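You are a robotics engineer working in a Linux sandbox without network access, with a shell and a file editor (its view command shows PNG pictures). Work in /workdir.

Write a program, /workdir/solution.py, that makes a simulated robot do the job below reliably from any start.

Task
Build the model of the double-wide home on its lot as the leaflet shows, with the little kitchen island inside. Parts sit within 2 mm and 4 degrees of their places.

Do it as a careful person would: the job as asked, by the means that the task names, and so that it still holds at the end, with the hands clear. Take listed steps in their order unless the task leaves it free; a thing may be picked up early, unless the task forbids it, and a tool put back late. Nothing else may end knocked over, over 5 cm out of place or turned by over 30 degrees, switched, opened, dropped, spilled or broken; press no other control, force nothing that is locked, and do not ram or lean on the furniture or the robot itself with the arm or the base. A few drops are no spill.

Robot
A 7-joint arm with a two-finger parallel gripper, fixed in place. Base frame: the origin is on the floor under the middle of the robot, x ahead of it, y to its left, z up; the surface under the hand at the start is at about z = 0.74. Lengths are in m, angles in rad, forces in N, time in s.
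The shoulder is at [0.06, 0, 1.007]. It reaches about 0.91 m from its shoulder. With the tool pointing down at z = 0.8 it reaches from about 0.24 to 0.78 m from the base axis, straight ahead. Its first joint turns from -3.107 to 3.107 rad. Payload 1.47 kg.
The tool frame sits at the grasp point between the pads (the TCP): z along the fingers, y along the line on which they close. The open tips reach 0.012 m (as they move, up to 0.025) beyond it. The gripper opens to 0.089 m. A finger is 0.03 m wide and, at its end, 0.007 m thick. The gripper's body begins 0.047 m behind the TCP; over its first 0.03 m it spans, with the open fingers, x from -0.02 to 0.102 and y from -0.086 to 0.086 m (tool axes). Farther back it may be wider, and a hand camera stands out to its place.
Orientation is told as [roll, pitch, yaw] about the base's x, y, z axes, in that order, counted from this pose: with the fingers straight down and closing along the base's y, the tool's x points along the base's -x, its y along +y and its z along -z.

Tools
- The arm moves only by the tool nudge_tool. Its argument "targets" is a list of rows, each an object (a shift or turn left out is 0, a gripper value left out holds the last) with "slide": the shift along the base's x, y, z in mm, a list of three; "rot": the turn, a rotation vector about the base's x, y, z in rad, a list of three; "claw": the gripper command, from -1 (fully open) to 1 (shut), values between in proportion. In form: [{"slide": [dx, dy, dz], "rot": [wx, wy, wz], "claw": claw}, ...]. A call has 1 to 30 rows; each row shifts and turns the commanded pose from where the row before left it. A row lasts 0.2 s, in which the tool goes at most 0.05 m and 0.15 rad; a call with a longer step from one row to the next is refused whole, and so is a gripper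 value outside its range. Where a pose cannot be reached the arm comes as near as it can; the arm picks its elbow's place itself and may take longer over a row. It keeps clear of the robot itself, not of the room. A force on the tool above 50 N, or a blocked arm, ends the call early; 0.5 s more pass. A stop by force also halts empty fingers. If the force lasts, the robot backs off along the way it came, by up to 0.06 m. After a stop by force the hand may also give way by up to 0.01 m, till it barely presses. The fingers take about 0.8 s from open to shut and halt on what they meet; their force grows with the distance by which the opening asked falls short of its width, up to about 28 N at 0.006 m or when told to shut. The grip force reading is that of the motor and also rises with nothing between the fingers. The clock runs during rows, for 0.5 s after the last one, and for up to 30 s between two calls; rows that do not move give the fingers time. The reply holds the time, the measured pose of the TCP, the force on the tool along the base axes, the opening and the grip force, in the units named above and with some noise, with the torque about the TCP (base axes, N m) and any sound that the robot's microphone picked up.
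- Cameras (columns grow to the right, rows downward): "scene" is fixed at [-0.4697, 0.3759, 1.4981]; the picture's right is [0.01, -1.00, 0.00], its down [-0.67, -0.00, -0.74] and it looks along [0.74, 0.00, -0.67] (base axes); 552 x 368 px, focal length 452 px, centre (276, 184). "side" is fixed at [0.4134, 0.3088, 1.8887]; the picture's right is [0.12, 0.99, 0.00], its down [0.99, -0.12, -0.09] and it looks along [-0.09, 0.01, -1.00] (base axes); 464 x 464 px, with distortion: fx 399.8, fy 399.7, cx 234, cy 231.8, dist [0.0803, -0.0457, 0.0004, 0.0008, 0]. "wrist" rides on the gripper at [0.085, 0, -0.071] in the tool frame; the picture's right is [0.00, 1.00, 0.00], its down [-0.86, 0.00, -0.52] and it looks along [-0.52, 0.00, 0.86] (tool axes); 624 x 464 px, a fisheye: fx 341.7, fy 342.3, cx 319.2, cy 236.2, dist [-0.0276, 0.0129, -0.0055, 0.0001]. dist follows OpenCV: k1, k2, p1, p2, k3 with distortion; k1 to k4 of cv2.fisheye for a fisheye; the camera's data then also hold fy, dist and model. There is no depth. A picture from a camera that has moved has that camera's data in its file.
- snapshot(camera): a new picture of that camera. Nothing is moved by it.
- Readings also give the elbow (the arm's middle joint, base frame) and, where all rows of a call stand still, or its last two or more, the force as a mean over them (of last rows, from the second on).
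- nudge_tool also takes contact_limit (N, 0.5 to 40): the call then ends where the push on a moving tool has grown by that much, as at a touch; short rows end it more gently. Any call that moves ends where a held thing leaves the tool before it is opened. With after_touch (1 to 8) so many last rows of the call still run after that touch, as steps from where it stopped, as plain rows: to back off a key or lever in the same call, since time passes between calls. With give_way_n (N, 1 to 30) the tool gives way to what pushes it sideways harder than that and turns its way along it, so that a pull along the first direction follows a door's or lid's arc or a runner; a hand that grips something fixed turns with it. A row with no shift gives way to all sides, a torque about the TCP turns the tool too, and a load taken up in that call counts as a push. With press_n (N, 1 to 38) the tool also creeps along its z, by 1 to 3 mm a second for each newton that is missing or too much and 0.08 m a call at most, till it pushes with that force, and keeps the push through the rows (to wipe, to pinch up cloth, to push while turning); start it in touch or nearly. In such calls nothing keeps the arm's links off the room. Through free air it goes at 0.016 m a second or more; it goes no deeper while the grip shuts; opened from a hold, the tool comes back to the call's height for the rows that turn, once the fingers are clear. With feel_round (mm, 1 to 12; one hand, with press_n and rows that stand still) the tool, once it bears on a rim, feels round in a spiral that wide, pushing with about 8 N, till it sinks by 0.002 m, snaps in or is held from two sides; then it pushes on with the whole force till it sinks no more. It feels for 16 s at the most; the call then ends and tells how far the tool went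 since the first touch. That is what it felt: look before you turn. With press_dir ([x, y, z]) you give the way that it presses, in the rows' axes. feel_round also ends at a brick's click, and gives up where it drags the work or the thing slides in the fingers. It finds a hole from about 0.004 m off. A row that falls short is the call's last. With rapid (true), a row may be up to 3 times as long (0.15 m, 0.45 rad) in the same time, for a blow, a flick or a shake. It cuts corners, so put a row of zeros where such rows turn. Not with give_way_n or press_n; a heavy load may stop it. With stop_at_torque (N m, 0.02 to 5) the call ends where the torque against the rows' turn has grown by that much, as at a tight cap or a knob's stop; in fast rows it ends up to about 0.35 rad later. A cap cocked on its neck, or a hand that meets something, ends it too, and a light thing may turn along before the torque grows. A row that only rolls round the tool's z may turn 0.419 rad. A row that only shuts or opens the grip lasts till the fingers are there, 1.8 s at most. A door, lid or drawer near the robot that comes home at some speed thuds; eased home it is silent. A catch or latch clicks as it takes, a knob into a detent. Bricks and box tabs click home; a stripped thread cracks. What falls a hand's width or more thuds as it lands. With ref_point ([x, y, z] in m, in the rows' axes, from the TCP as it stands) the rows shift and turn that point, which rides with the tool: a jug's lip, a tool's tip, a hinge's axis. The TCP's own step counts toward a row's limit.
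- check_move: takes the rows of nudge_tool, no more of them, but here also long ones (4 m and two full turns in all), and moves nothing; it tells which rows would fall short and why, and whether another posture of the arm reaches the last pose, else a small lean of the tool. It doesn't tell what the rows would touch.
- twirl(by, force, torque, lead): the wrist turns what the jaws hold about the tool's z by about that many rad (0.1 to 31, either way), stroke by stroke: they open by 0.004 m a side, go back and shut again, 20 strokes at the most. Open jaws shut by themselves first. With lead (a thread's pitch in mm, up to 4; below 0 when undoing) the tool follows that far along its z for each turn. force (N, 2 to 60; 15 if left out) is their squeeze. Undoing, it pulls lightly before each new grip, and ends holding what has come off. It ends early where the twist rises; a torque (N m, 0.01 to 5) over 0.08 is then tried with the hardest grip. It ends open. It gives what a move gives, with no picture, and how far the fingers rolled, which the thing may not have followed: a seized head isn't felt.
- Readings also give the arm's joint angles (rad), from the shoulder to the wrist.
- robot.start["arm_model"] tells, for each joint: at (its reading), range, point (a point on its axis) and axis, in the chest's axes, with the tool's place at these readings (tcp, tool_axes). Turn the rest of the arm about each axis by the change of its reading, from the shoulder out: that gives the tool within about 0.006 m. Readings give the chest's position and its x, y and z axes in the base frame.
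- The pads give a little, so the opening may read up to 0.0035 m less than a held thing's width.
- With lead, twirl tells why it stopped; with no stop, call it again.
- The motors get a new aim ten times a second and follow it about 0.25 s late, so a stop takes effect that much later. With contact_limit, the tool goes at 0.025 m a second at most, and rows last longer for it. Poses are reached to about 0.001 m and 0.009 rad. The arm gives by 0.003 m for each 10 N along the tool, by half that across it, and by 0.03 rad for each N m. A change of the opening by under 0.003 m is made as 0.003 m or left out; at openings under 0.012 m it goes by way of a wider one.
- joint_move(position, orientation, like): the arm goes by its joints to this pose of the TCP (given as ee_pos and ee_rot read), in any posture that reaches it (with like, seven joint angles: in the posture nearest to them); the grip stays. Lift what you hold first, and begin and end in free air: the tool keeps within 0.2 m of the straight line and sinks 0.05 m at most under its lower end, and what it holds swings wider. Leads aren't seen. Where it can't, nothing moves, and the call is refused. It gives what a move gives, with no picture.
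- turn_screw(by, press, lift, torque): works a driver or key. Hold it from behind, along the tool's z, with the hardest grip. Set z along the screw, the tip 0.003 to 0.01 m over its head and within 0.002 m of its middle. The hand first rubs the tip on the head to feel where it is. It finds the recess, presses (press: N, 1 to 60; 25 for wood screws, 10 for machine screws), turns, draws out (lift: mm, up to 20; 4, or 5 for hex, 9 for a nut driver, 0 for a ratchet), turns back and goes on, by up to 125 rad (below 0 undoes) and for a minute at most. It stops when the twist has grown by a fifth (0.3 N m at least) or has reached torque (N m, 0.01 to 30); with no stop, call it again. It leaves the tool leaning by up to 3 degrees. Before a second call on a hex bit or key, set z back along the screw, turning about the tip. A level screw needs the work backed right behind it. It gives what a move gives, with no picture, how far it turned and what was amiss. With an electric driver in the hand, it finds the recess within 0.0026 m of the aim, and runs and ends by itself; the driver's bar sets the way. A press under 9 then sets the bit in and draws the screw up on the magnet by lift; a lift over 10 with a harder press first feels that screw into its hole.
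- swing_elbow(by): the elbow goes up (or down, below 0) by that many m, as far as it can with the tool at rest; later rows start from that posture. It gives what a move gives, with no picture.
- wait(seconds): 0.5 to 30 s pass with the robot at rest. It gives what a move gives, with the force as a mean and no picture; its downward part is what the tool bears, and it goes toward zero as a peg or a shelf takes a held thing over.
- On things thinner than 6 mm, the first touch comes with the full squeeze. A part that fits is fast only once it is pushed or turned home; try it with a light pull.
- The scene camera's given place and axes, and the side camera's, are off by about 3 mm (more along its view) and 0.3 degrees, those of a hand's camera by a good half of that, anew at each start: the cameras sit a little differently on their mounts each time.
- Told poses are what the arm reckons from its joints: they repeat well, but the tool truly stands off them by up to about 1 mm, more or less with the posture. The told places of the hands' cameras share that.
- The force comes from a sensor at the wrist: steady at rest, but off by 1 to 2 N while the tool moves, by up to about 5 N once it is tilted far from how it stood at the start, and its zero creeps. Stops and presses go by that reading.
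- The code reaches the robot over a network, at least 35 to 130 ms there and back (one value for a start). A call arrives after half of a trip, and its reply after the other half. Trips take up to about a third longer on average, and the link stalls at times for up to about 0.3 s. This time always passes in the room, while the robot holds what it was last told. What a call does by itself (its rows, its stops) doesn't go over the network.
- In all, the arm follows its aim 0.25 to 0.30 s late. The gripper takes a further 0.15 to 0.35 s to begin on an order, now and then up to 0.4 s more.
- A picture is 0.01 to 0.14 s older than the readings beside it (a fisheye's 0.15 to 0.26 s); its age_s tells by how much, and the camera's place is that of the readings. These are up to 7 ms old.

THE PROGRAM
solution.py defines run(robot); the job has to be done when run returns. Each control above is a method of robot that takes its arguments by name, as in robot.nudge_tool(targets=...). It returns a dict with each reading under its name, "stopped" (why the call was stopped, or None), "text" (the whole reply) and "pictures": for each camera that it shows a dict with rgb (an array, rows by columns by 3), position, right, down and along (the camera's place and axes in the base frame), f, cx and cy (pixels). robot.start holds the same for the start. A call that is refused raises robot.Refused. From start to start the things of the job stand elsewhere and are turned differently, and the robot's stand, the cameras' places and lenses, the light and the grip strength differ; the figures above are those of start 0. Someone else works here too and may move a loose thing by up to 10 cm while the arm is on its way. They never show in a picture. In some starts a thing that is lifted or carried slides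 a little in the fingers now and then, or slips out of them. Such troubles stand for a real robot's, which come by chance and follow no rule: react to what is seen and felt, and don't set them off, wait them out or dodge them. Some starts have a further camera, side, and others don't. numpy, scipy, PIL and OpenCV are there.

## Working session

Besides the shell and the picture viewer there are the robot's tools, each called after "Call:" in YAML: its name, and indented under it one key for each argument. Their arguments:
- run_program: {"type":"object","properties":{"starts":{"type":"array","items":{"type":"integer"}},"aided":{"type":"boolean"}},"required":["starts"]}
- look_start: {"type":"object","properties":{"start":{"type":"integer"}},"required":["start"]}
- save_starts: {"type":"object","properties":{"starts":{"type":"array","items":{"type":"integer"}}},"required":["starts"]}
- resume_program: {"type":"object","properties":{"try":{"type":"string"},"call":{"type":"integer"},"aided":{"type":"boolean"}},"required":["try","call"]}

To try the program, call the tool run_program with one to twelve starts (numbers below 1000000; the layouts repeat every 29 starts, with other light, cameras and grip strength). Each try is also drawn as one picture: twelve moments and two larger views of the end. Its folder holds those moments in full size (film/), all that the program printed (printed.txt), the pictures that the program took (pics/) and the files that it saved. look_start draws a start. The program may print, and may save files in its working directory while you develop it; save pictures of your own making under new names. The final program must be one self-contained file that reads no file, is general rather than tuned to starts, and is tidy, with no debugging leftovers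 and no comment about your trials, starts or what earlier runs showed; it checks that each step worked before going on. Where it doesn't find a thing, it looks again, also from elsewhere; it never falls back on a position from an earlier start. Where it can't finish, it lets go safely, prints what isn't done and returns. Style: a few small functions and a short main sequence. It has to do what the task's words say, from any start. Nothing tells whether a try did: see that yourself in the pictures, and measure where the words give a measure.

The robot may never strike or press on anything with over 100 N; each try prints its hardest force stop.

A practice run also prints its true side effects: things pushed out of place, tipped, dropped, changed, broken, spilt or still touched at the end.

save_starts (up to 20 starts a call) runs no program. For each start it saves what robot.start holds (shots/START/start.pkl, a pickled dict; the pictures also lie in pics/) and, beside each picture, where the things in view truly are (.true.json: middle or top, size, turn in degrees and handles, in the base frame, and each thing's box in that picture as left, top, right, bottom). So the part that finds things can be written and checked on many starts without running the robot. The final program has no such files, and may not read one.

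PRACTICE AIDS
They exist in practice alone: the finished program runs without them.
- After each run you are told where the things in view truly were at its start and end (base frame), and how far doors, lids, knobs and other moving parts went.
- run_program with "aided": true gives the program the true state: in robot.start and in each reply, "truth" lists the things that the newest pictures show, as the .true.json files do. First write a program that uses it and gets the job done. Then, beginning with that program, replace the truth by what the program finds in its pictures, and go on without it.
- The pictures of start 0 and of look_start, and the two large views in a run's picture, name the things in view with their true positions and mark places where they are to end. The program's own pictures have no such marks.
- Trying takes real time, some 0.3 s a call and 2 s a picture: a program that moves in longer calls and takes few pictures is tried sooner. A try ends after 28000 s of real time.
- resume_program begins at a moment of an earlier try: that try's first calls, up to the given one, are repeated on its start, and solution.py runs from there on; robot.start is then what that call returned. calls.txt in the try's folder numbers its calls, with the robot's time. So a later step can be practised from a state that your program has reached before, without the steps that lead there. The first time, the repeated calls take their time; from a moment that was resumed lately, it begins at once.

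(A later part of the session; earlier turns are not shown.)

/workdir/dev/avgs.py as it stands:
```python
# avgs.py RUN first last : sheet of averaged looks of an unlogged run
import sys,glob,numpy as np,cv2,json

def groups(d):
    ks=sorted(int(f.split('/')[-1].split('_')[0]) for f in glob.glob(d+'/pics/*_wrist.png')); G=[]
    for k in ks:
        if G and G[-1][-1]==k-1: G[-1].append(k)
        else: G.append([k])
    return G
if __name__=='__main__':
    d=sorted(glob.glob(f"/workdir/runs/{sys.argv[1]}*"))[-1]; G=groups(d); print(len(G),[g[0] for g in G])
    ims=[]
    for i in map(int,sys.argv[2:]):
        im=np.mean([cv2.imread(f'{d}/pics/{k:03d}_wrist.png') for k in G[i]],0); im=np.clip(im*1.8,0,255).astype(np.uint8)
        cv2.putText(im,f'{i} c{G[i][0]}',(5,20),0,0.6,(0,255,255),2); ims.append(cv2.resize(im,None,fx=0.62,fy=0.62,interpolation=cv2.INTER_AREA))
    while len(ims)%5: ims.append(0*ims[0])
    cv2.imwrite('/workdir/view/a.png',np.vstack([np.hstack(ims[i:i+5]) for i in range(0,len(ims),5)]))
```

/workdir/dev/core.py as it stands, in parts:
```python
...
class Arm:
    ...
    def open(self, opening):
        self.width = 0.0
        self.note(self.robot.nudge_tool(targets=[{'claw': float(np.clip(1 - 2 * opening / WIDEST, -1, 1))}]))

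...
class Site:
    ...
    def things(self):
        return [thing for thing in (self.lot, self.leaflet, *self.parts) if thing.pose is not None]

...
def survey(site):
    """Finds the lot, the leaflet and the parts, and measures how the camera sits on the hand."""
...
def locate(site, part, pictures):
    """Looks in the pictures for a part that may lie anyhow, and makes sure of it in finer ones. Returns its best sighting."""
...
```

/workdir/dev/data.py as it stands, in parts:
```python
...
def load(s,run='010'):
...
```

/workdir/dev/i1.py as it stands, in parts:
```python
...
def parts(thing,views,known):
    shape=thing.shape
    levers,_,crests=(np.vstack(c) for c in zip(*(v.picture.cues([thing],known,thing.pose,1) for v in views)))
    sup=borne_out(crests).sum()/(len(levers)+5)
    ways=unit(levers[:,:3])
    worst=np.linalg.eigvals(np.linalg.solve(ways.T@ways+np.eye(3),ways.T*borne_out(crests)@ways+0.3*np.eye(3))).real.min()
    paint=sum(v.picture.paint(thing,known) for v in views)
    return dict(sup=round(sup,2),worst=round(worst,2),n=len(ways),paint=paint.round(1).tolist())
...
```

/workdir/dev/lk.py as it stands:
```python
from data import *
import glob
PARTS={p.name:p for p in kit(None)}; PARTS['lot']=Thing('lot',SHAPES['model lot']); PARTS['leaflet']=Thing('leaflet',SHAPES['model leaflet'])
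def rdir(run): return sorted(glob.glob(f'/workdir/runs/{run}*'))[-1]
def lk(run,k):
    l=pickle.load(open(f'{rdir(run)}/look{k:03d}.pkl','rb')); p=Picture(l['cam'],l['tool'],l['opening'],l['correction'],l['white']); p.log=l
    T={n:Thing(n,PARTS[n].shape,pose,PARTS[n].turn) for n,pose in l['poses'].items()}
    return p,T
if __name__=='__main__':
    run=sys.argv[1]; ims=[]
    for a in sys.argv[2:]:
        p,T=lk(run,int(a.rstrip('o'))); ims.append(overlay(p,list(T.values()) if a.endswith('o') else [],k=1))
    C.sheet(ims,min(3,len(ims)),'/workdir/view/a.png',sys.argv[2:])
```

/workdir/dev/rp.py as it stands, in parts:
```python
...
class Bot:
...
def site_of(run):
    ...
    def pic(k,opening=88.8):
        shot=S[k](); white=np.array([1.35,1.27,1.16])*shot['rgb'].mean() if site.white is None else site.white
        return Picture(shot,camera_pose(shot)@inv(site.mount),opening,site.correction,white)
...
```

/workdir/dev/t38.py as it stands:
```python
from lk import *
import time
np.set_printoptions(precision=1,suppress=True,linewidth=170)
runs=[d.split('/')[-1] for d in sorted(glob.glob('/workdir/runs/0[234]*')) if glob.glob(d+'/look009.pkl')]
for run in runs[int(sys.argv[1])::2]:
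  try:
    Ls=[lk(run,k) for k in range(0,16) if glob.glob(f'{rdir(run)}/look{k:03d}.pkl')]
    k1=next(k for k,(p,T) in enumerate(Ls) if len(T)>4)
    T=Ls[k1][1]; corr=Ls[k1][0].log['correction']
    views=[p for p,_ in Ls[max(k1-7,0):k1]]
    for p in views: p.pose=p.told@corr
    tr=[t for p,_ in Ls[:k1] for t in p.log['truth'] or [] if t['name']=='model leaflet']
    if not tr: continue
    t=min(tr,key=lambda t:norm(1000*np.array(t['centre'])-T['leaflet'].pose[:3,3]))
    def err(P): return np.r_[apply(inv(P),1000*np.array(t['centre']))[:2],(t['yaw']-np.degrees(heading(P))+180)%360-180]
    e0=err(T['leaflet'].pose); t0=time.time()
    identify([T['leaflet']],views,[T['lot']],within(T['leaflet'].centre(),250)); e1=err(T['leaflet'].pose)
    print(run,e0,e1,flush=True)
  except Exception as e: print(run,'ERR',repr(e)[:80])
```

```bash
dmesg 2>/dev/null | grep -i "oom\|killed\|out of memory" | tail -5; cd /workdir/runs; for d in 044*; do echo -n "$d $(ls $d/pics | grep png | tail -1); "; done; echo; cd /workdir/dev; export OMP_NUM_THREADS=1 OPENBLAS_NUM_THREADS=1; cat > t50.py <<'EOF'
import rp,core,resource,time
from core import *
def mem(tag): print(tag,resource.getrusage(0).ru_maxrss//1024,'MB peak',f'{time.process_time():.0f}s')
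core.search=lambda *a:None
_i=core.identify
def identify(things,*a): _i(things,*a); mem(things[0].name)
core.identify=identify
site=rp.site_of('042_start3030'); mem('start'); survey(site)
site.look_round=lambda *x:[site.pic(k) for k in (82,83,84)]
locate(site,site.parts[3],[site.pic(k) for k in (79,80,81)]); mem('locate')
EOF
python3 t50.py; python3 avgs.py 044_start3065 1 | head -2;  python3 avgs.py 044_start3059 1 | head -2; python3 avgs.py 044_start3048 1 | head -2
```

```text
044_start3044 044_wrist.png; 044_start3045 035_wrist.png; 044_start3046 035_wrist.png; 044_start3048 057_wrist.png; 044_start3051 035_wrist.png; 044_start3054 047_wrist.png; 044_start3057 035_wrist.png; 044_start3059 035_wrist.png; 044_start3060 035_wrist.png; 044_start3062 051_wrist.png; 044_start3065 064_wrist.png; 044_start3068 042_wrist.png; 
start 198 MB peak 1s
lot 217 MB peak 2s
leaflet 217 MB peak 3s
leaflet 409 MB peak 8s
back chassis 409 MB peak 35s
locate 409 MB peak 64s
9 [0, 6, 16, 28, 36, 40, 43, 52, 60]
8 [0, 6, 11, 19, 23, 26, 31, 35]
9 [0, 6, 16, 27, 33, 39, 47, 53, 57]
```

```bash
cd /workdir/dev; export OMP_NUM_THREADS=1 OPENBLAS_NUM_THREADS=1; sed 's/^def identify(things,\*a): _i(things,\*a);/def identify(things,p,*a): _i(things,p[:3] if len(p)>4 else p,*a);/' t50.py > t51.py; python3 t51.py & sed 's/views=\[p for p,_ in Ls\[max(k1-7,0):k1\]\]/views=[p for p,_ in Ls[max(k1-7,0):k1]][:3]/; s/runs\[int(sys.argv\[1\])::2\]/runs/' t38.py > t52.py; timeout 400 python3 t52.py 0 | python3 -c "
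import sys,re,numpy as np
A=np.array([[float(x) for x in re.findall(r'-?\d+\.\d*',l.split(' ',1)[1])][:6] for l in sys.stdin if 'ERR' not in l])
print(len(A)); print('max',abs(A).max(0)); print('rms',(A**2).mean(0)**.5); print(A[abs(A[:,3:]/[5,5,1]).max(1)>1])"; wait
```

```text
start 198 MB peak 1s
lot 217 MB peak 2s
leaflet 217 MB peak 3s
leaflet 293 MB peak 6s
back chassis 401 MB peak 33s
locate 401 MB peak 62s
71
max [21.8  8.6  3.2  8.5  7.   1.5]
rms [3.2795783  2.58699347 0.51279406 2.13142153 1.99305131 0.31933029]
[[-0.4 -0.8 -0.2 -3.5 -7.   1.5]
 [ 0.8 -4.9 -0.   8.5 -0.2 -0.2]]
```

```bash
cd /workdir; md5sum solution.py dev/final_v7.txt; ps aux --sort=-%mem | head -4 | cut -c1-140; cd dev; export OMP_NUM_THREADS=1 OPENBLAS_NUM_THREADS=1; cat > t53.py <<'EOF'
import tracemalloc,resource
import rp,core
from core import *
print('imports',resource.getrusage(0).ru_maxrss//1024)
tracemalloc.start(); P={}
def wrap(name):
    f=getattr(core,name)
    def g(*a,**k):
        c0=tracemalloc.get_traced_memory()[0]; tracemalloc.reset_peak(); r=f(*a,**k); c,p=tracemalloc.get_traced_memory()
        P[name]=np.maximum(P.get(name,0),np.array([c0,p-c0])//2**20); return r
    setattr(core,name,g)
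for n in('first_tries','judge','kit'): wrap(n)
core.search=lambda *a:None
site=rp.site_of('042_start3030'); survey(site); print(P)
EOF
python3 t53.py
```

```text
0f73d88018f4c9ba807b57dab47ba1db  solution.py
0f73d88018f4c9ba807b57dab47ba1db  dev/final_v7.txt
USER       PID %CPU %MEM    VSZ   RSS TTY      STAT START   TIME COMMAND
root         1  0.4  0.3  67400 14948 ?        S<Ll Dec26   5:45 /process_api --firecracker-init --addr 0.0.0.0:2024 --max-ws-buffer-size 32
agent    13520  0.0  0.1   7112  4204 ?        R    14:41   0:00 ps aux --sort=-%mem
imports 91
{'kit': array([ 4, 95]), 'first_tries': array([218,  69]), 'judge': array([233,   5])}
```

Call:
run_program:
  starts: [3088,3073,3074,3075,3077,3080]

```text
start 3088: the program ran to its end; ended at 1052 s after 711 calls; force stops 0; side effects: none; picture: runs/045_start3088/film.png
truly, at the start (base frame, m): model lot middle [0.384, 0.005, 0.755], turned -92.0 degrees; model chassis middle [0.378, 0.204, 0.746], turned -5.0 degrees; model chassis middle [0.4, 0.28, 0.746], turned 0.0 degrees; cream model section middle [0.411, 0.355, 0.76], turned 3.0 degrees; grey model section middle [0.382, 0.504, 0.76], turned -14.0 degrees; model island middle [0.52, 0.423, 0.746], turned -178.0 degrees; cooler roof middle [0.405, -0.203, 0.755], turned -1.0 degrees; chimney roof middle [0.39, -0.293, 0.758], turned -173.0 degrees; ridge cap middle [0.422, -0.367, 0.752], turned 0.0 degrees; model porch middle [0.577, 0.335, 0.748], turned -94.0 degrees; model stairway middle [0.348, 0.417, 0.746], turned 174.0 degrees; porch canopy middle [0.556, -0.271, 0.768], turned -72.0 degrees; model tree middle [0.567, -0.353, 0.778], turned -29.0 degrees; yard sign middle [0.365, -0.417, 0.758], turned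 152.0 degrees; wide window middle [0.706, 0.05, 1.085], slid to -0.0 (shut 0.0, open 0.3); model leaflet middle [0.589, 0.042, 0.89], turned -90.0 degrees
truly, at the end (base frame, m): model lot middle [0.384, 0.005, 0.755], turned -92.0 degrees; model chassis middle [0.452, 0.002, 0.758], turned 88.0 degrees; model chassis middle [0.397, 0.005, 0.758], turned -92.0 degrees; cream model section middle [0.397, 0.005, 0.784], turned -92.0 degrees; grey model section middle [0.452, 0.002, 0.784], turned 88.0 degrees; model island middle [0.399, 0.045, 0.775], turned -92.0 degrees; cooler roof middle [0.396, 0.005, 0.813], turned -92.0 degrees; chimney roof middle [0.455, 0.003, 0.816], turned 88.0 degrees; ridge cap middle [0.426, 0.004, 0.819], turned 88.0 degrees; model porch middle [0.348, -0.024, 0.76], turned -92.0 degrees; model stairway middle [0.315, -0.023, 0.758], turned -92.0 degrees; porch canopy middle [0.348, -0.024, 0.78], turned 88.0 degrees; model tree middle [0.323, 0.112, 0.79], turned 118.0 degrees; yard sign middle [0.301, 0.053, 0.77], turned -92.0 degrees; model leaflet middle [0.589, 0.042, 0.89], turned -90.0 degrees; wide window middle [0.706, 0.05, 1.085], slid to -0.0 (shut 0.0, open 0.3)
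truly, parts that move: wide window slides from 0 (shut) to 300 (open) mm: -0 at the start, -0 to -0 on the way, -0 at the end
grey section: it slipped out of the fingers
island: the island is not where it was

start 3073: the program ran to its end; ended at 1510 s after 1172 calls; force stops 0; side effects: none; picture: runs/045_start3073/film.png
truly, at the start (base frame, m): model lot middle [0.392, 0.092, 0.755], turned -89.0 degrees; model chassis middle [0.372, 0.284, 0.746], turned 4.0 degrees; model chassis middle [0.39, 0.364, 0.746], turned -5.0 degrees; cream model section middle [0.376, 0.463, 0.76], turned -4.0 degrees; grey model section middle [0.408, 0.565, 0.76], turned 5.0 degrees; model island middle [0.574, 0.556, 0.746], turned -108.0 degrees; cooler roof middle [0.375, -0.115, 0.755], turned -4.0 degrees; chimney roof middle [0.403, -0.2, 0.758], turned -2.0 degrees; ridge cap middle [0.408, -0.272, 0.752], turned -1.0 degrees; model porch middle [0.588, 0.401, 0.748], turned -100.0 degrees; model stairway middle [0.575, 0.49, 0.746], turned 173.0 degrees; porch canopy middle [0.55, -0.282, 0.768], turned -117.0 degrees; model tree middle [0.553, -0.195, 0.778], turned 90.0 degrees; yard sign middle [0.432, -0.311, 0.758], turned 15.0 degrees; model leaflet middle [0.576, 0.139, 0.89], turned -91.0 degrees; wide window middle [0.706, 0.15, 1.085], slid to -0.0 (shut 0.0, open 0.3)
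truly, at the end (base frame, m): model lot middle [0.392, 0.092, 0.755], turned -89.0 degrees; model chassis middle [0.405, 0.092, 0.758], turned -89.0 degrees; model chassis middle [0.46, 0.093, 0.758], turned -89.0 degrees; cream model section middle [0.405, 0.092, 0.784], turned -89.0 degrees; grey model section middle [0.46, 0.093, 0.784], turned 91.0 degrees; model island middle [0.405, 0.132, 0.775], turned 91.0 degrees; cooler roof middle [0.404, 0.091, 0.813], turned -89.0 degrees; chimney roof middle [0.463, 0.092, 0.816], turned 91.0 degrees; ridge cap middle [0.434, 0.091, 0.819], turned 91.0 degrees; model porch middle [0.357, 0.061, 0.76], turned -89.0 degrees; model stairway middle [0.324, 0.06, 0.758], turned -89.0 degrees; porch canopy middle [0.357, 0.061, 0.78], turned -89.0 degrees; model tree middle [0.326, 0.195, 0.79], turned -81.0 degrees; yard sign middle [0.307, 0.135, 0.77], turned -89.0 degrees; model leaflet middle [0.576, 0.139, 0.89], turned -91.0 degrees; wide window middle [0.706, 0.15, 1.085], slid to -0.0 (shut 0.0, open 0.3)
truly, parts that move: wide window slides from 0 (shut) to 300 (open) mm: -0 at the start, -0 to -0 on the way, -0 at the end
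cream section: it slipped out of the fingers
island: it slipped out of the fingers
island: the arm refuses the move
sign: it slipped out of the fingers
tree: it slipped out of the fingers

start 3074: the program ran to its end; ended at 1237 s after 953 calls; force stops 0; side effects: none; picture: runs/045_start3074/film.png
truly, at the start (base frame, m): model lot middle [0.356, 0.276, 0.755], turned -46.0 degrees; model chassis middle [0.207, 0.416, 0.746], turned 52.0 degrees; model chassis middle [0.149, 0.473, 0.746], turned 43.0 degrees; cream model section middle [0.085, 0.517, 0.76], turned 48.0 degrees; grey model section middle [0.033, 0.588, 0.76], turned 46.0 degrees; model island middle [0.157, 0.751, 0.746], turned -103.0 degrees; cooler roof middle [0.498, 0.121, 0.755], turned 50.0 degrees; chimney roof middle [0.565, 0.048, 0.758], turned 50.0 degrees; ridge cap middle [0.604, -0.025, 0.752], turned -126.0 degrees; model porch middle [0.223, 0.629, 0.748], turned -48.0 degrees; model stairway middle [0.159, 0.681, 0.746], turned 89.0 degrees; porch canopy middle [0.632, 0.237, 0.768], turned -134.0 degrees; model tree middle [0.721, 0.117, 0.778], turned -33.0 degrees; yard sign middle [0.68, 0.196, 0.758], turned -106.0 degrees
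truly, at the end (base frame, m): model lot middle [0.356, 0.277, 0.755], turned -46.0 degrees; model chassis middle [0.405, 0.324, 0.758], turned -46.0 degrees; model chassis middle [0.365, 0.285, 0.758], turned 134.0 degrees; cream model section middle [0.366, 0.285, 0.784], turned -45.0 degrees; grey model section middle [0.405, 0.324, 0.784], turned 134.0 degrees; model island middle [0.338, 0.313, 0.775], turned 135.0 degrees; cooler roof middle [0.364, 0.284, 0.813], turned -45.0 degrees; chimney roof middle [0.406, 0.326, 0.816], turned 134.0 degrees; ridge cap middle [0.385, 0.305, 0.819], turned -46.0 degrees; model porch middle [0.352, 0.23, 0.76], turned -45.0 degrees; model stairway middle [0.328, 0.207, 0.758], turned -46.0 degrees; porch canopy middle [0.352, 0.23, 0.78], turned -45.0 degrees; model tree middle [0.236, 0.307, 0.79], turned -180.0 degrees; yard sign middle [0.264, 0.249, 0.77], turned -46.0 degrees; model leaflet middle [0.443, 0.441, 0.89], turned -44.0 degrees; wide window middle [0.535, 0.535, 1.085], slid to -0.0 (shut 0.0, open 0.3)
truly, parts that move: wide window slides from 0 (shut) to 300 (open) mm: -0 at the start, -0 to -0 on the way, -0 at the end
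back chassis: it slipped out of the fingers
cream section: it slipped out of the fingers
island: it slipped out of the fingers
island: the island is not where it was

start 3075: the program ran to its end; ended at 1022 s after 931 calls; force stops 0; side effects: none; picture: runs/045_start3075/film.png
truly, at the start (base frame, m): model lot middle [0.351, -0.064, 0.755], turned -83.0 degrees; model chassis middle [0.372, 0.151, 0.746], turned 0.0 degrees; model chassis middle [0.35, 0.23, 0.746], turned 0.0 degrees; cream model section middle [0.311, 0.306, 0.76], turned -180.0 degrees; grey model section middle [0.357, 0.397, 0.76], turned 0.0 degrees; model island middle [0.408, 0.463, 0.746], turned -81.0 degrees; cooler roof middle [0.409, -0.272, 0.755], turned -1.0 degrees; chimney roof middle [0.35, -0.356, 0.758], turned 0.0 degrees; ridge cap middle [0.358, -0.501, 0.752], turned 93.0 degrees; model porch middle [0.52, 0.407, 0.748], turned -59.0 degrees; model stairway middle [0.47, 0.324, 0.746], turned 127.0 degrees; porch canopy middle [0.48, -0.433, 0.768], turned -36.0 degrees; model tree middle [0.548, -0.44, 0.778], turned 90.0 degrees; yard sign middle [0.246, -0.423, 0.758], turned 150.0 degrees; model leaflet middle [0.54, 0.011, 0.89], turned -90.0 degrees; wide window middle [0.656, 0.0, 1.085], slid to -0.0 (shut 0.0, open 0.3)
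truly, at the end (base frame, m): model lot middle [0.351, -0.064, 0.755], turned -83.0 degrees; model chassis middle [0.418, -0.056, 0.758], turned 97.0 degrees; model chassis middle [0.363, -0.062, 0.758], turned -83.0 degrees; cream model section middle [0.364, -0.063, 0.784], turned -83.0 degrees; grey model section middle [0.419, -0.056, 0.784], turned 97.0 degrees; model island middle [0.359, -0.023, 0.775], turned 97.0 degrees; cooler roof middle [0.362, -0.063, 0.813], turned -83.0 degrees; chimney roof middle [0.421, -0.056, 0.816], turned 97.0 degrees; ridge cap middle [0.392, -0.06, 0.819], turned -83.0 degrees; model porch middle [0.319, -0.098, 0.76], turned 96.0 degrees; model stairway middle [0.286, -0.102, 0.758], turned -83.0 degrees; porch canopy middle [0.319, -0.098, 0.78], turned -84.0 degrees; model tree middle [0.274, 0.032, 0.79], turned -65.0 degrees; yard sign middle [0.261, -0.029, 0.77], turned -83.0 degrees; model leaflet middle [0.54, 0.011, 0.89], turned -90.0 degrees; wide window middle [0.656, 0.0, 1.085], slid to -0.0 (shut 0.0, open 0.3)
truly, parts that move: wide window slides from 0 (shut) to 300 (open) mm: -0 at the start, -0 to -0 on the way, -0 at the end
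cream section: it slipped out of the fingers

start 3077: the program ran to its end; ended at 1035 s after 733 calls; force stops 0; side effects: none; picture: runs/045_start3077/film.png
truly, at the start (base frame, m): model lot middle [0.353, 0.287, 0.755], turned -45.0 degrees; model chassis middle [0.199, 0.422, 0.746], turned 47.0 degrees; model chassis middle [0.108, 0.479, 0.746], turned 45.0 degrees; cream model section middle [0.078, 0.577, 0.76], turned 50.0 degrees; grey model section middle [-0.021, 0.64, 0.76], turned 53.0 degrees; model island middle [0.142, 0.737, 0.746], turned -142.0 degrees; cooler roof middle [0.479, 0.138, 0.755], turned 47.0 degrees; chimney roof middle [0.573, 0.051, 0.758], turned 44.0 degrees; ridge cap middle [0.613, -0.011, 0.752], turned -140.0 degrees; model porch middle [0.228, 0.683, 0.748], turned -87.0 degrees; model stairway middle [0.265, 0.627, 0.746], turned -45.0 degrees; porch canopy middle [0.641, 0.261, 0.768], turned -42.0 degrees; model tree middle [0.682, 0.166, 0.778], turned -8.0 degrees; yard sign middle [0.713, 0.231, 0.758], turned 157.0 degrees; red double breaker middle [0.636, -0.191, 0.777], turned -45.0 degrees; green breaker middle [0.548, -0.261, 0.777], turned -45.0 degrees
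truly, at the end (base frame, m): model lot middle [0.354, 0.288, 0.755], turned -45.0 degrees; model chassis middle [0.401, 0.336, 0.758], turned 135.0 degrees; model chassis middle [0.363, 0.297, 0.758], turned 135.0 degrees; cream model section middle [0.363, 0.297, 0.784], turned -45.0 degrees; grey model section middle [0.401, 0.336, 0.784], turned 135.0 degrees; model island middle [0.334, 0.325, 0.775], turned 135.0 degrees; cooler roof middle [0.361, 0.296, 0.813], turned -45.0 degrees; chimney roof middle [0.403, 0.338, 0.816], turned 135.0 degrees; ridge cap middle [0.382, 0.318, 0.819], turned 135.0 degrees; model porch middle [0.35, 0.241, 0.76], turned -44.0 degrees; model stairway middle [0.327, 0.218, 0.758], turned -45.0 degrees; porch canopy middle [0.35, 0.242, 0.78], turned 136.0 degrees; model tree middle [0.234, 0.315, 0.79], turned 139.0 degrees; yard sign middle [0.262, 0.258, 0.77], turned -44.0 degrees; model leaflet middle [0.454, 0.441, 0.89], turned -46.0 degrees; wide window middle [0.535, 0.535, 1.085], slid to -0.0 (shut 0.0, open 0.3)
truly, parts that move: wide window slides from 0 (shut) to 300 (open) mm: -0 at the start, -0 to -0 on the way, -0 at the end
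ridge cap: it is not seen to sit in its seat

start 3080: the program ran to its end; ended at 2238 s after 1425 calls; force stops 0; side effects: model tree on the floor; picture: runs/045_start3080/film.png
truly, at the start (base frame, m): model lot middle [0.382, 0.045, 0.755], turned -88.0 degrees; model chassis middle [0.394, 0.257, 0.746], turned -6.0 degrees; model chassis middle [0.425, 0.33, 0.746], turned 1.0 degrees; cream model section middle [0.372, 0.417, 0.76], turned 0.0 degrees; grey model section middle [0.375, 0.537, 0.76], turned -26.0 degrees; model island middle [0.531, 0.509, 0.746], turned -93.0 degrees; cooler roof middle [0.4, -0.165, 0.755], turned 0.0 degrees; chimney roof middle [0.395, -0.25, 0.758], turned 5.0 degrees; ridge cap middle [0.379, -0.331, 0.752], turned 177.0 degrees; model porch middle [0.532, 0.43, 0.748], turned -64.0 degrees; model stairway middle [0.573, 0.532, 0.746], turned -89.0 degrees; porch canopy middle [0.591, -0.213, 0.768], turned -174.0 degrees; model tree middle [0.589, -0.302, 0.778], turned 165.0 degrees; yard sign middle [0.527, -0.341, 0.758], turned -36.0 degrees; model leaflet middle [0.567, 0.041, 0.89], turned -90.0 degrees; wide window middle [0.706, 0.1, 1.085], slid to -0.0 (shut 0.0, open 0.3)
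truly, at the end (base frame, m): model lot middle [0.382, 0.045, 0.755], turned -88.0 degrees; model chassis middle [0.45, 0.047, 0.758], turned 92.0 degrees; model chassis middle [0.395, 0.045, 0.758], turned -88.0 degrees; cream model section middle [0.395, 0.045, 0.784], turned -88.0 degrees; grey model section middle [0.45, 0.047, 0.784], turned 92.0 degrees; model island middle [0.394, 0.085, 0.775], turned -88.0 degrees; cooler roof middle [0.393, 0.045, 0.813], turned -88.0 degrees; chimney roof middle [0.452, 0.047, 0.816], turned 92.0 degrees; ridge cap middle [0.423, 0.045, 0.819], turned -88.0 degrees; model porch middle [0.348, 0.013, 0.76], turned -88.0 degrees; model stairway middle [0.315, 0.012, 0.758], turned -88.0 degrees; porch canopy middle [0.348, 0.014, 0.78], turned -88.0 degrees; model tree middle [-0.372, -0.472, 0.018], turned 92.0 degrees; yard sign middle [0.296, 0.086, 0.77], turned 92.0 degrees; model leaflet middle [0.567, 0.041, 0.89], turned -90.0 degrees; wide window middle [0.706, 0.1, 1.085], slid to -0.0 (shut 0.0, open 0.3)
truly, parts that move: wide window slides from 0 (shut) to 300 (open) mm: -0 at the start, -0 to -0 on the way, -0 at the end
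porch: it is not seen to sit in its seat
canopy: the tree is not where it was
canopy: the tree is not where it was
canopy: it slipped out of the fingers
sign: it slipped out of the fingers
tree: it slipped out of the fingers
tree: it is nowhere to be seen
tree: it is nowhere to be seen
Not built in: tree
```

```bash
cd /workdir/dev; export OMP_NUM_THREADS=1 OPENBLAS_NUM_THREADS=1; python3 - <<'EOF'
import json,numpy as np
from avgs import groups
d='/workdir/runs/045_start3080'; G=groups(d); print(len(G))
for i,g in enumerate(G):
    if i>len(G)-135 and i<len(G)-85:
        j=json.load(open(f'{d}/pics/{g[-1]:03d}_wrist.json')); print(i,g[0],np.round(j['position'],2).tolist(),end=' | ')
EOF
echo; awk '{printf "%s:%s ", $1, substr($4,1,1)} END{print ""}' ../runs/045_start3080/calls.txt | tr ' ' '\n' | awk -F: '$2=="j"{n++; if(n==1)s=$1; next} {if(n>=5) printf "j%d@%d ", n, s; n=0}'
```

```text
248
114 743 [0.48, -0.35, 0.95] | 115 746 [0.48, -0.35, 0.9] | 116 749 [0.48, -0.35, 0.87] | 117 764 [0.42, 0.02, 0.98] | 118 768 [0.42, 0.02, 0.91] | 119 771 [0.43, 0.02, 0.91] | 120 779 [0.43, 0.02, 0.91] | 121 787 [0.57, -0.27, 0.95] | 122 790 [0.57, -0.27, 0.87] | 123 793 [0.57, -0.27, 0.84] | 124 811 [0.38, 0.09, 0.96] | 125 817 [0.32, 0.19, 0.99] | 126 822 [0.29, 0.09, 1.01] | 127 825 [0.32, -0.01, 0.99] | 128 830 [0.35, 0.18, 0.96] | 129 840 [0.32, 0.09, 0.98] | 130 848 [0.35, -0.0, 0.96] | 131 860 [0.22, 0.08, 0.95] | 132 863 [0.22, 0.08, 0.88] | 133 866 [0.22, 0.08, 0.85] | 134 882 [0.39, 0.46, 0.95] | 135 893 [0.28, 0.34, 0.99] | 136 896 [0.28, 0.34, 0.89] | 137 899 [0.29, 0.36, 0.87] | 138 913 [0.44, 0.48, 0.89] | 139 925 [0.4, 0.32, 0.95] | 140 928 [0.41, 0.32, 0.88] | 141 931 [0.4, 0.32, 0.85] | 142 944 [0.3, 0.0, 0.97] | 143 947 [0.3, 0.0, 0.88] | 144 950 [0.3, 0.0, 0.88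] | 145 959 [0.3, 0.0, 0.89] | 146 965 [0.57, -0.38, 0.95] | 147 969 [0.57, -0.39, 0.89] | 148 972 [0.58, -0.39, 0.86] | 149 986 [0.37, -0.05, 0.99] | 150 990 [0.34, -0.15, 1.01] | 151 994 [0.37, -0.25, 0.99] | 152 999 [0.37, -0.06, 0.99] | 153 1003 [0.35, -0.16, 1.01] | 154 1007 [0.38, -0.27, 0.99] | 155 1016 [0.42, -0.09, 0.99] | 156 1022 [0.49, -0.16, 1.01] | 157 1027 [0.47, -0.27, 0.99] | 158 1032 [0.37, 0.15, 0.99] | 159 1037 [0.35, 0.05, 1.01] | 160 1040 [0.38, -0.05, 0.99] | 161 1047 [0.38, -0.25, 0.99] | 162 1052 [0.35, -0.35, 1.01] | 
j9@44 j9@84 j14@124 j10@173 j12@215 j10@262 j8@304 j10@344 j11@389 j5@451 j6@478 j8@504 j5@555 j5@607 j6@632 j8@703 j11@746 j9@817 j7@849 j7@879 j6@919 j5@1016 j5@1061 j5@1154 j5@1188 j5@1207 j5@1363 j5@1396 
```

View /workdir/runs/045_start3080/film.png

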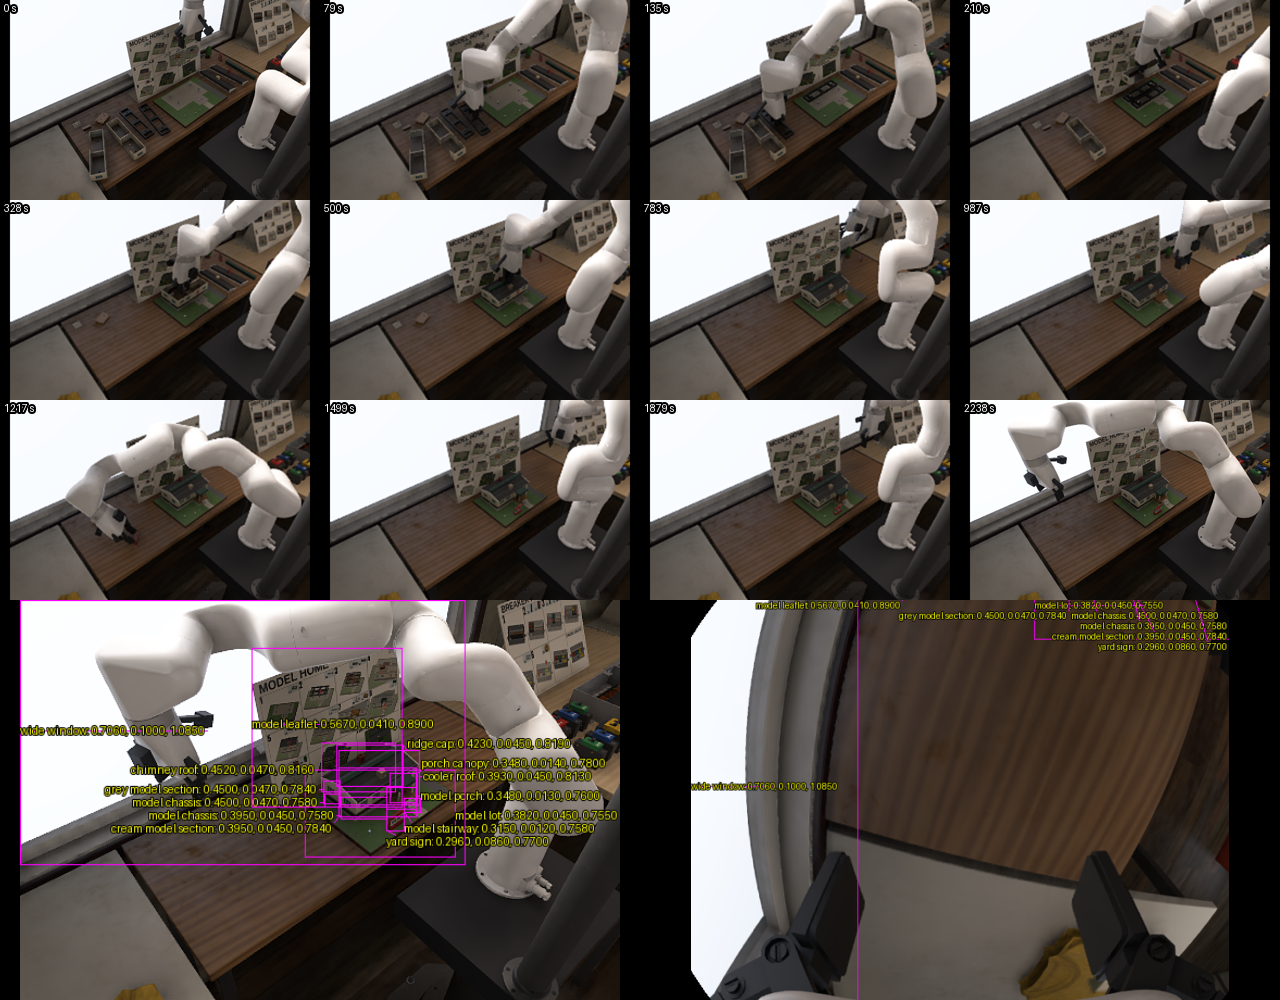

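```bash
cd /workdir; md5sum solution.py dev/final_v7.txt; wc solution.py; ls runs | tail -20; cat dev/ends.py; free -g; nproc
```

```text
0f73d88018f4c9ba807b57dab47ba1db  solution.py
0f73d88018f4c9ba807b57dab47ba1db  dev/final_v7.txt
 1786 12144 89786 solution.py
042_start3043
043_start3030
044_start3044
044_start3045
044_start3046
044_start3048
044_start3051
044_start3054
044_start3057
044_start3059
044_start3060
044_start3062
044_start3065
044_start3068
045_start3073
045_start3074
045_start3075
045_start3077
045_start3080
045_start3088
# ends.py: judges the "truly, at the end" lines given on stdin against the model's layout
import sys,re,numpy as np
EXP={'cream model section':(0,12.25,.784,0,360),'grey model section':(0,67.5,.784,180,360),'model island':(-40,12.25,.775,0,180),'cooler roof':(0,10.25,.813,0,360),'chimney roof':(0,69.5,.816,180,360),'ridge cap':(0,39.9,.819,0,180),'model porch':(30,-36.6,.76,0,180),'model stairway':(30,-69.2,.758,0,360),'porch canopy':(30,-36.6,.78,0,180),'yard sign':(-45.3,-85.75,.77,0,180),'model tree':(-106,-65.6,.79,0,1e-6)}
def judge(line):
    T=[(n.strip(),np.array(eval(p)),float(a)) for n,p,a in re.findall(r'([a-z \-]+?) middle (\[[^\]]*\]), turned (-?[\d.]+)',line)]
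    _,o,a=next(t for t in T if t[0]=='model lot'); c,s=np.cos(np.radians(a)),np.sin(np.radians(a)); out=[]
    for n,p,y in T:
        d=1000*(p-o); x,yy=c*d[0]+s*d[1],-s*d[0]+c*d[1]
        e=(0,67.5 if yy>40 else 12.25,.758,0,180) if n=='model chassis' else EXP.get(n)
        if e: out.append((np.hypot(x-e[0],yy-e[1]),1000*abs(p[2]-e[2]),abs((y-a-e[3]+e[4]/2)%e[4]-e[4]/2),n))
    return len(out),*[f'{max(out,key=lambda r:r[k])[k]:.1f} {max(out,key=lambda r:r[k])[3]}' for k in range(3)]
for line in sys.stdin:
    if 'at the end (base' in line: print(judge(line))
               total        used        free      shared  buff/cache   available
Mem:               3           0           3           0           0           3
Swap:              0           0           0
2
```

```bash
cd /workdir; ls dev dev/src* | head -120; grep -n "^def \|^class " solution.py | sed -n 1,200p
```

```text
dev:
R.pkl
X29.pkl
X30.pkl
X36.pkl
X41.pkl
X43.pkl
X50.pkl
X55.pkl
__pycache__
arm.py
arm2.py
avgs.py
build.py
cam.py
chk.py
core.py
core_old.py
data.py
ed.py
ends.py
f1.py
f2.py
f3.py
final_v6.txt
final_v7.txt
fit2.py
fitdim.py
g1.py
g2.py
g3.py
gr.py
h1.py
h2.py
h3.py
h4.py
h5.py
h6.py
h7.py
he11.npy
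i1.py
i2.py
i3.py
i3_0.pkl
i3_1.pkl
i4.py
kin.py
leaf.py
lk.py
mktruth.py
models.py
moved.py
ov.py
p1.py
p2.py
p3.py
p4.py
p5.py
p6.py
par.sh
q.py
rect.py
rim.py
rim2.py
rim3.py
rp.py
s_fine.py
s_survey.py
s_under.py
seq.py
show.py
src_v1
src_v2
src_v3
src_v4
src_v5
src_v6
t1.py
t10.py
t11.py
t12.py
t13.py
t14.py
t15.py
t16.py
t17.py
t18.py
t19.py
t2.py
t20.py
t21.py
t22.py
t23.py
t24.py
t25.py
t26.py
t27.py
t28.py
t29.py
t3.py
t30.py
t31.py
t32.py
t33.py
t34.py
t35.py
t36.py
t37.py
t38.py
t39.py
t4.py
t40.py
t41.py
t42.py
t43.py
t44.py
t45.py
t46.py
t47.py
t48.py
23:class Failed(Exception):
27:class Slipped(Failed):
33:def frame(p=(0, 0, 0), R=np.eye(3)):
39:def twist(v):
44:def twists(v):
50:def untwist(T):
54:def flat(x=0, y=0, z=0, yaw=0):
58:def pitched(angle):
62:def apply(T, P):
66:def unit(v):
70:def heading(T):
74:def box(x0, x1, y0, y1, z0, z1):
78:def block(x, y, z0, z1):
82:def bar(x0, x1, *section):
87:def ring(x, y, z, r, n=20):
92:def lathe(x, y, *profile):
97:def outline(z, *corners):
101:def stripe(x0, x1, y, z):
105:class Solid:
135:class Shape:
186:class Thing:
220:def obstacle(pose, *solids):
224:def clearance(centres, radii, things, enough=15.0):
238:def intrusion(thing, others):
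253:def peg(x, y, z0, z1, r):
257:def lot_shape():
268:def leaflet_shape():
276:def rim_shape():
281:def chassis_shape():
287:def panel(x, half, y, z0, z1):
292:def section_shape(tint, doorway, fittings, windows, doors=()):
301:def roof_shape(tint, x, y, top, outlines=()):
310:def ridge_shape():
316:def island_shape():
322:def stairway_shape():
328:def porch_shape():
333:def canopy_shape():
338:def sign_shape():
344:def tree_shape():
350:class Part(Thing):
377:def kit(lot):
420:def camera_pose(shot):
425:def graininess(image):
430:class Picture:
514:def borne_out(crests):
519:def lengthwise(thing, picture, others):
526:def guess(levers, crests, slack, offset, size=400):
547:def refinement(levers, slopes, crests, slack, offset):
557:def fit(things, pictures, slack, others, pivot):
577:def calibrate(lot, pictures, others):
599:class View:
646:class Sketch:
682:def relief_of(things):
695:def spreads(shape):
701:def first_tries(sketch, views, allowed, relief, tumbled):
720:def propose(shape, rest, views, allowed, relief, tumbled):
739:def distinct(proposals, thing, count):
750:def sliding(thing, shift):
756:def judge(thing, views, known, tumbled):
778:def sightings(thing, views, known, allowed, tumbled):
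791:def identify(things, pictures, known, allowed):
802:def within(centre, radius):
820:def about(axis, angle):
828:def link_frames(q):
839:def tool_at(q):
843:def postures(tool):
869:def awkwardness(q):
876:def tip(opening):
881:def hand_balls(*openings):
893:def hand_shape(opening):
904:def forearm_room(q, obstacles):
911:def room(q, balls, obstacles):
919:def posture(tool, obstacles, like=None):
930:def between(a, b, step):
936:def route(start, goal, balls, obstacles):
967:class Arm:
1045:def slab(height):
1050:def placed(tools, balls):
1055:def aloft(tool, balls, height=CRUISE):
1060:def load_balls(part, grip):
1066:def lean(tools):
1070:def grips(part, rolls):
1096:def leeway(tools, widths, things, steps, enough, bulk=1.0):
1109:def snugness(tools, widths, part):
1115:def difficulty(tools, widths, things):
1121:def approach(tool, balls, obstacles, height=CRUISE):
1128:def strain(tool, balls, obstacles):
1134:def plan(part, goals, things, rolls=range(-3, 4)):
1168:def free_places(part, rest, table, things):
1184:def stepping_stones(part, places, goals, things, limit=np.inf):
1190:def next_move(part, table, things):
1209:def move_aside(part, table, things):
1215:def plan_drag(part, things):
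1241:class Site:
1350:def find_lot(site):
1368:def find_fixtures(site, pictures):
1378:def survey(site):
1396:def sight_building(site, picture, about):
1415:def check_lot(site, pictures):
1425:def is_there(site, part, pictures):
1442:def best_sighting(site, part, pictures, allowed, guesses):
1450:def settle(part, pose):
1459:def locate(site, part, pictures):
1477:def search(site, near):
1493:def take_stock(site, spot):
1517:def descend(arm, tool, way=(0, 0, 1)):
1527:def reach_for(site, part, reach, opening):
1554:def pick(site, part, move):
1569:def release(site):
1576:def at_same_height(part, move, picture):
1583:def sight_load(site, picture):
1599:def insert(site, part, which):
1643:def check_seat(site, part, which):
1656:def lower(site, place):
1666:def set_down(site, place):
1674:def free_hand(site):
1696:def carry(site, part, move):
1707:def drag(site, part, move):
1721:def advance(site, part):
1745:def recover(site, part, why):
1760:def build(site):
1775:def run(robot):
```

```bash
cd /workdir; cat runs/045_start3080/printed.txt | tail -40; sed -n 905,935p runs/045_start3080/calls.txt | cut -c1-260
```

```text
porch: it is not seen to sit in its seat
canopy: the tree is not where it was
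canopy: the tree is not where it was
canopy: it slipped out of the fingers
sign: it slipped out of the fingers
tree: it slipped out of the fingers
tree: it is nowhere to be seen
tree: it is nowhere to be seen
Not built in: tree
905 1278.1 s joint_move
906 1279.6 s joint_move
907 1280.7 s wait
908 1280.7 s snapshot
909 1283.6 s nudge_tool
910 1284.7 s wait
911 1284.7 s snapshot
912 1286.6 s nudge_tool
913 1287.7 s wait
914 1287.7 s snapshot
915 1288.6 s nudge_tool
916 1290.0 s nudge_tool
917 1291.2 s nudge_tool
918 1292.8 s nudge_tool
919 1294.1 s joint_move
920 1295.3 s joint_move
921 1296.5 s joint_move
922 1297.7 s joint_move
923 1298.9 s joint_move
924 1300.3 s joint_move
925 1302.1 s nudge_tool
926 1303.9 s joint_move
927 1304.9 s wait
928 1305.0 s snapshot
929 1305.1 s snapshot
930 1306.7 s joint_move
931 1307.7 s wait
932 1307.8 s snapshot
933 1310.0 s joint_move
934 1312.0 s joint_move
935 1313.1 s wait
```

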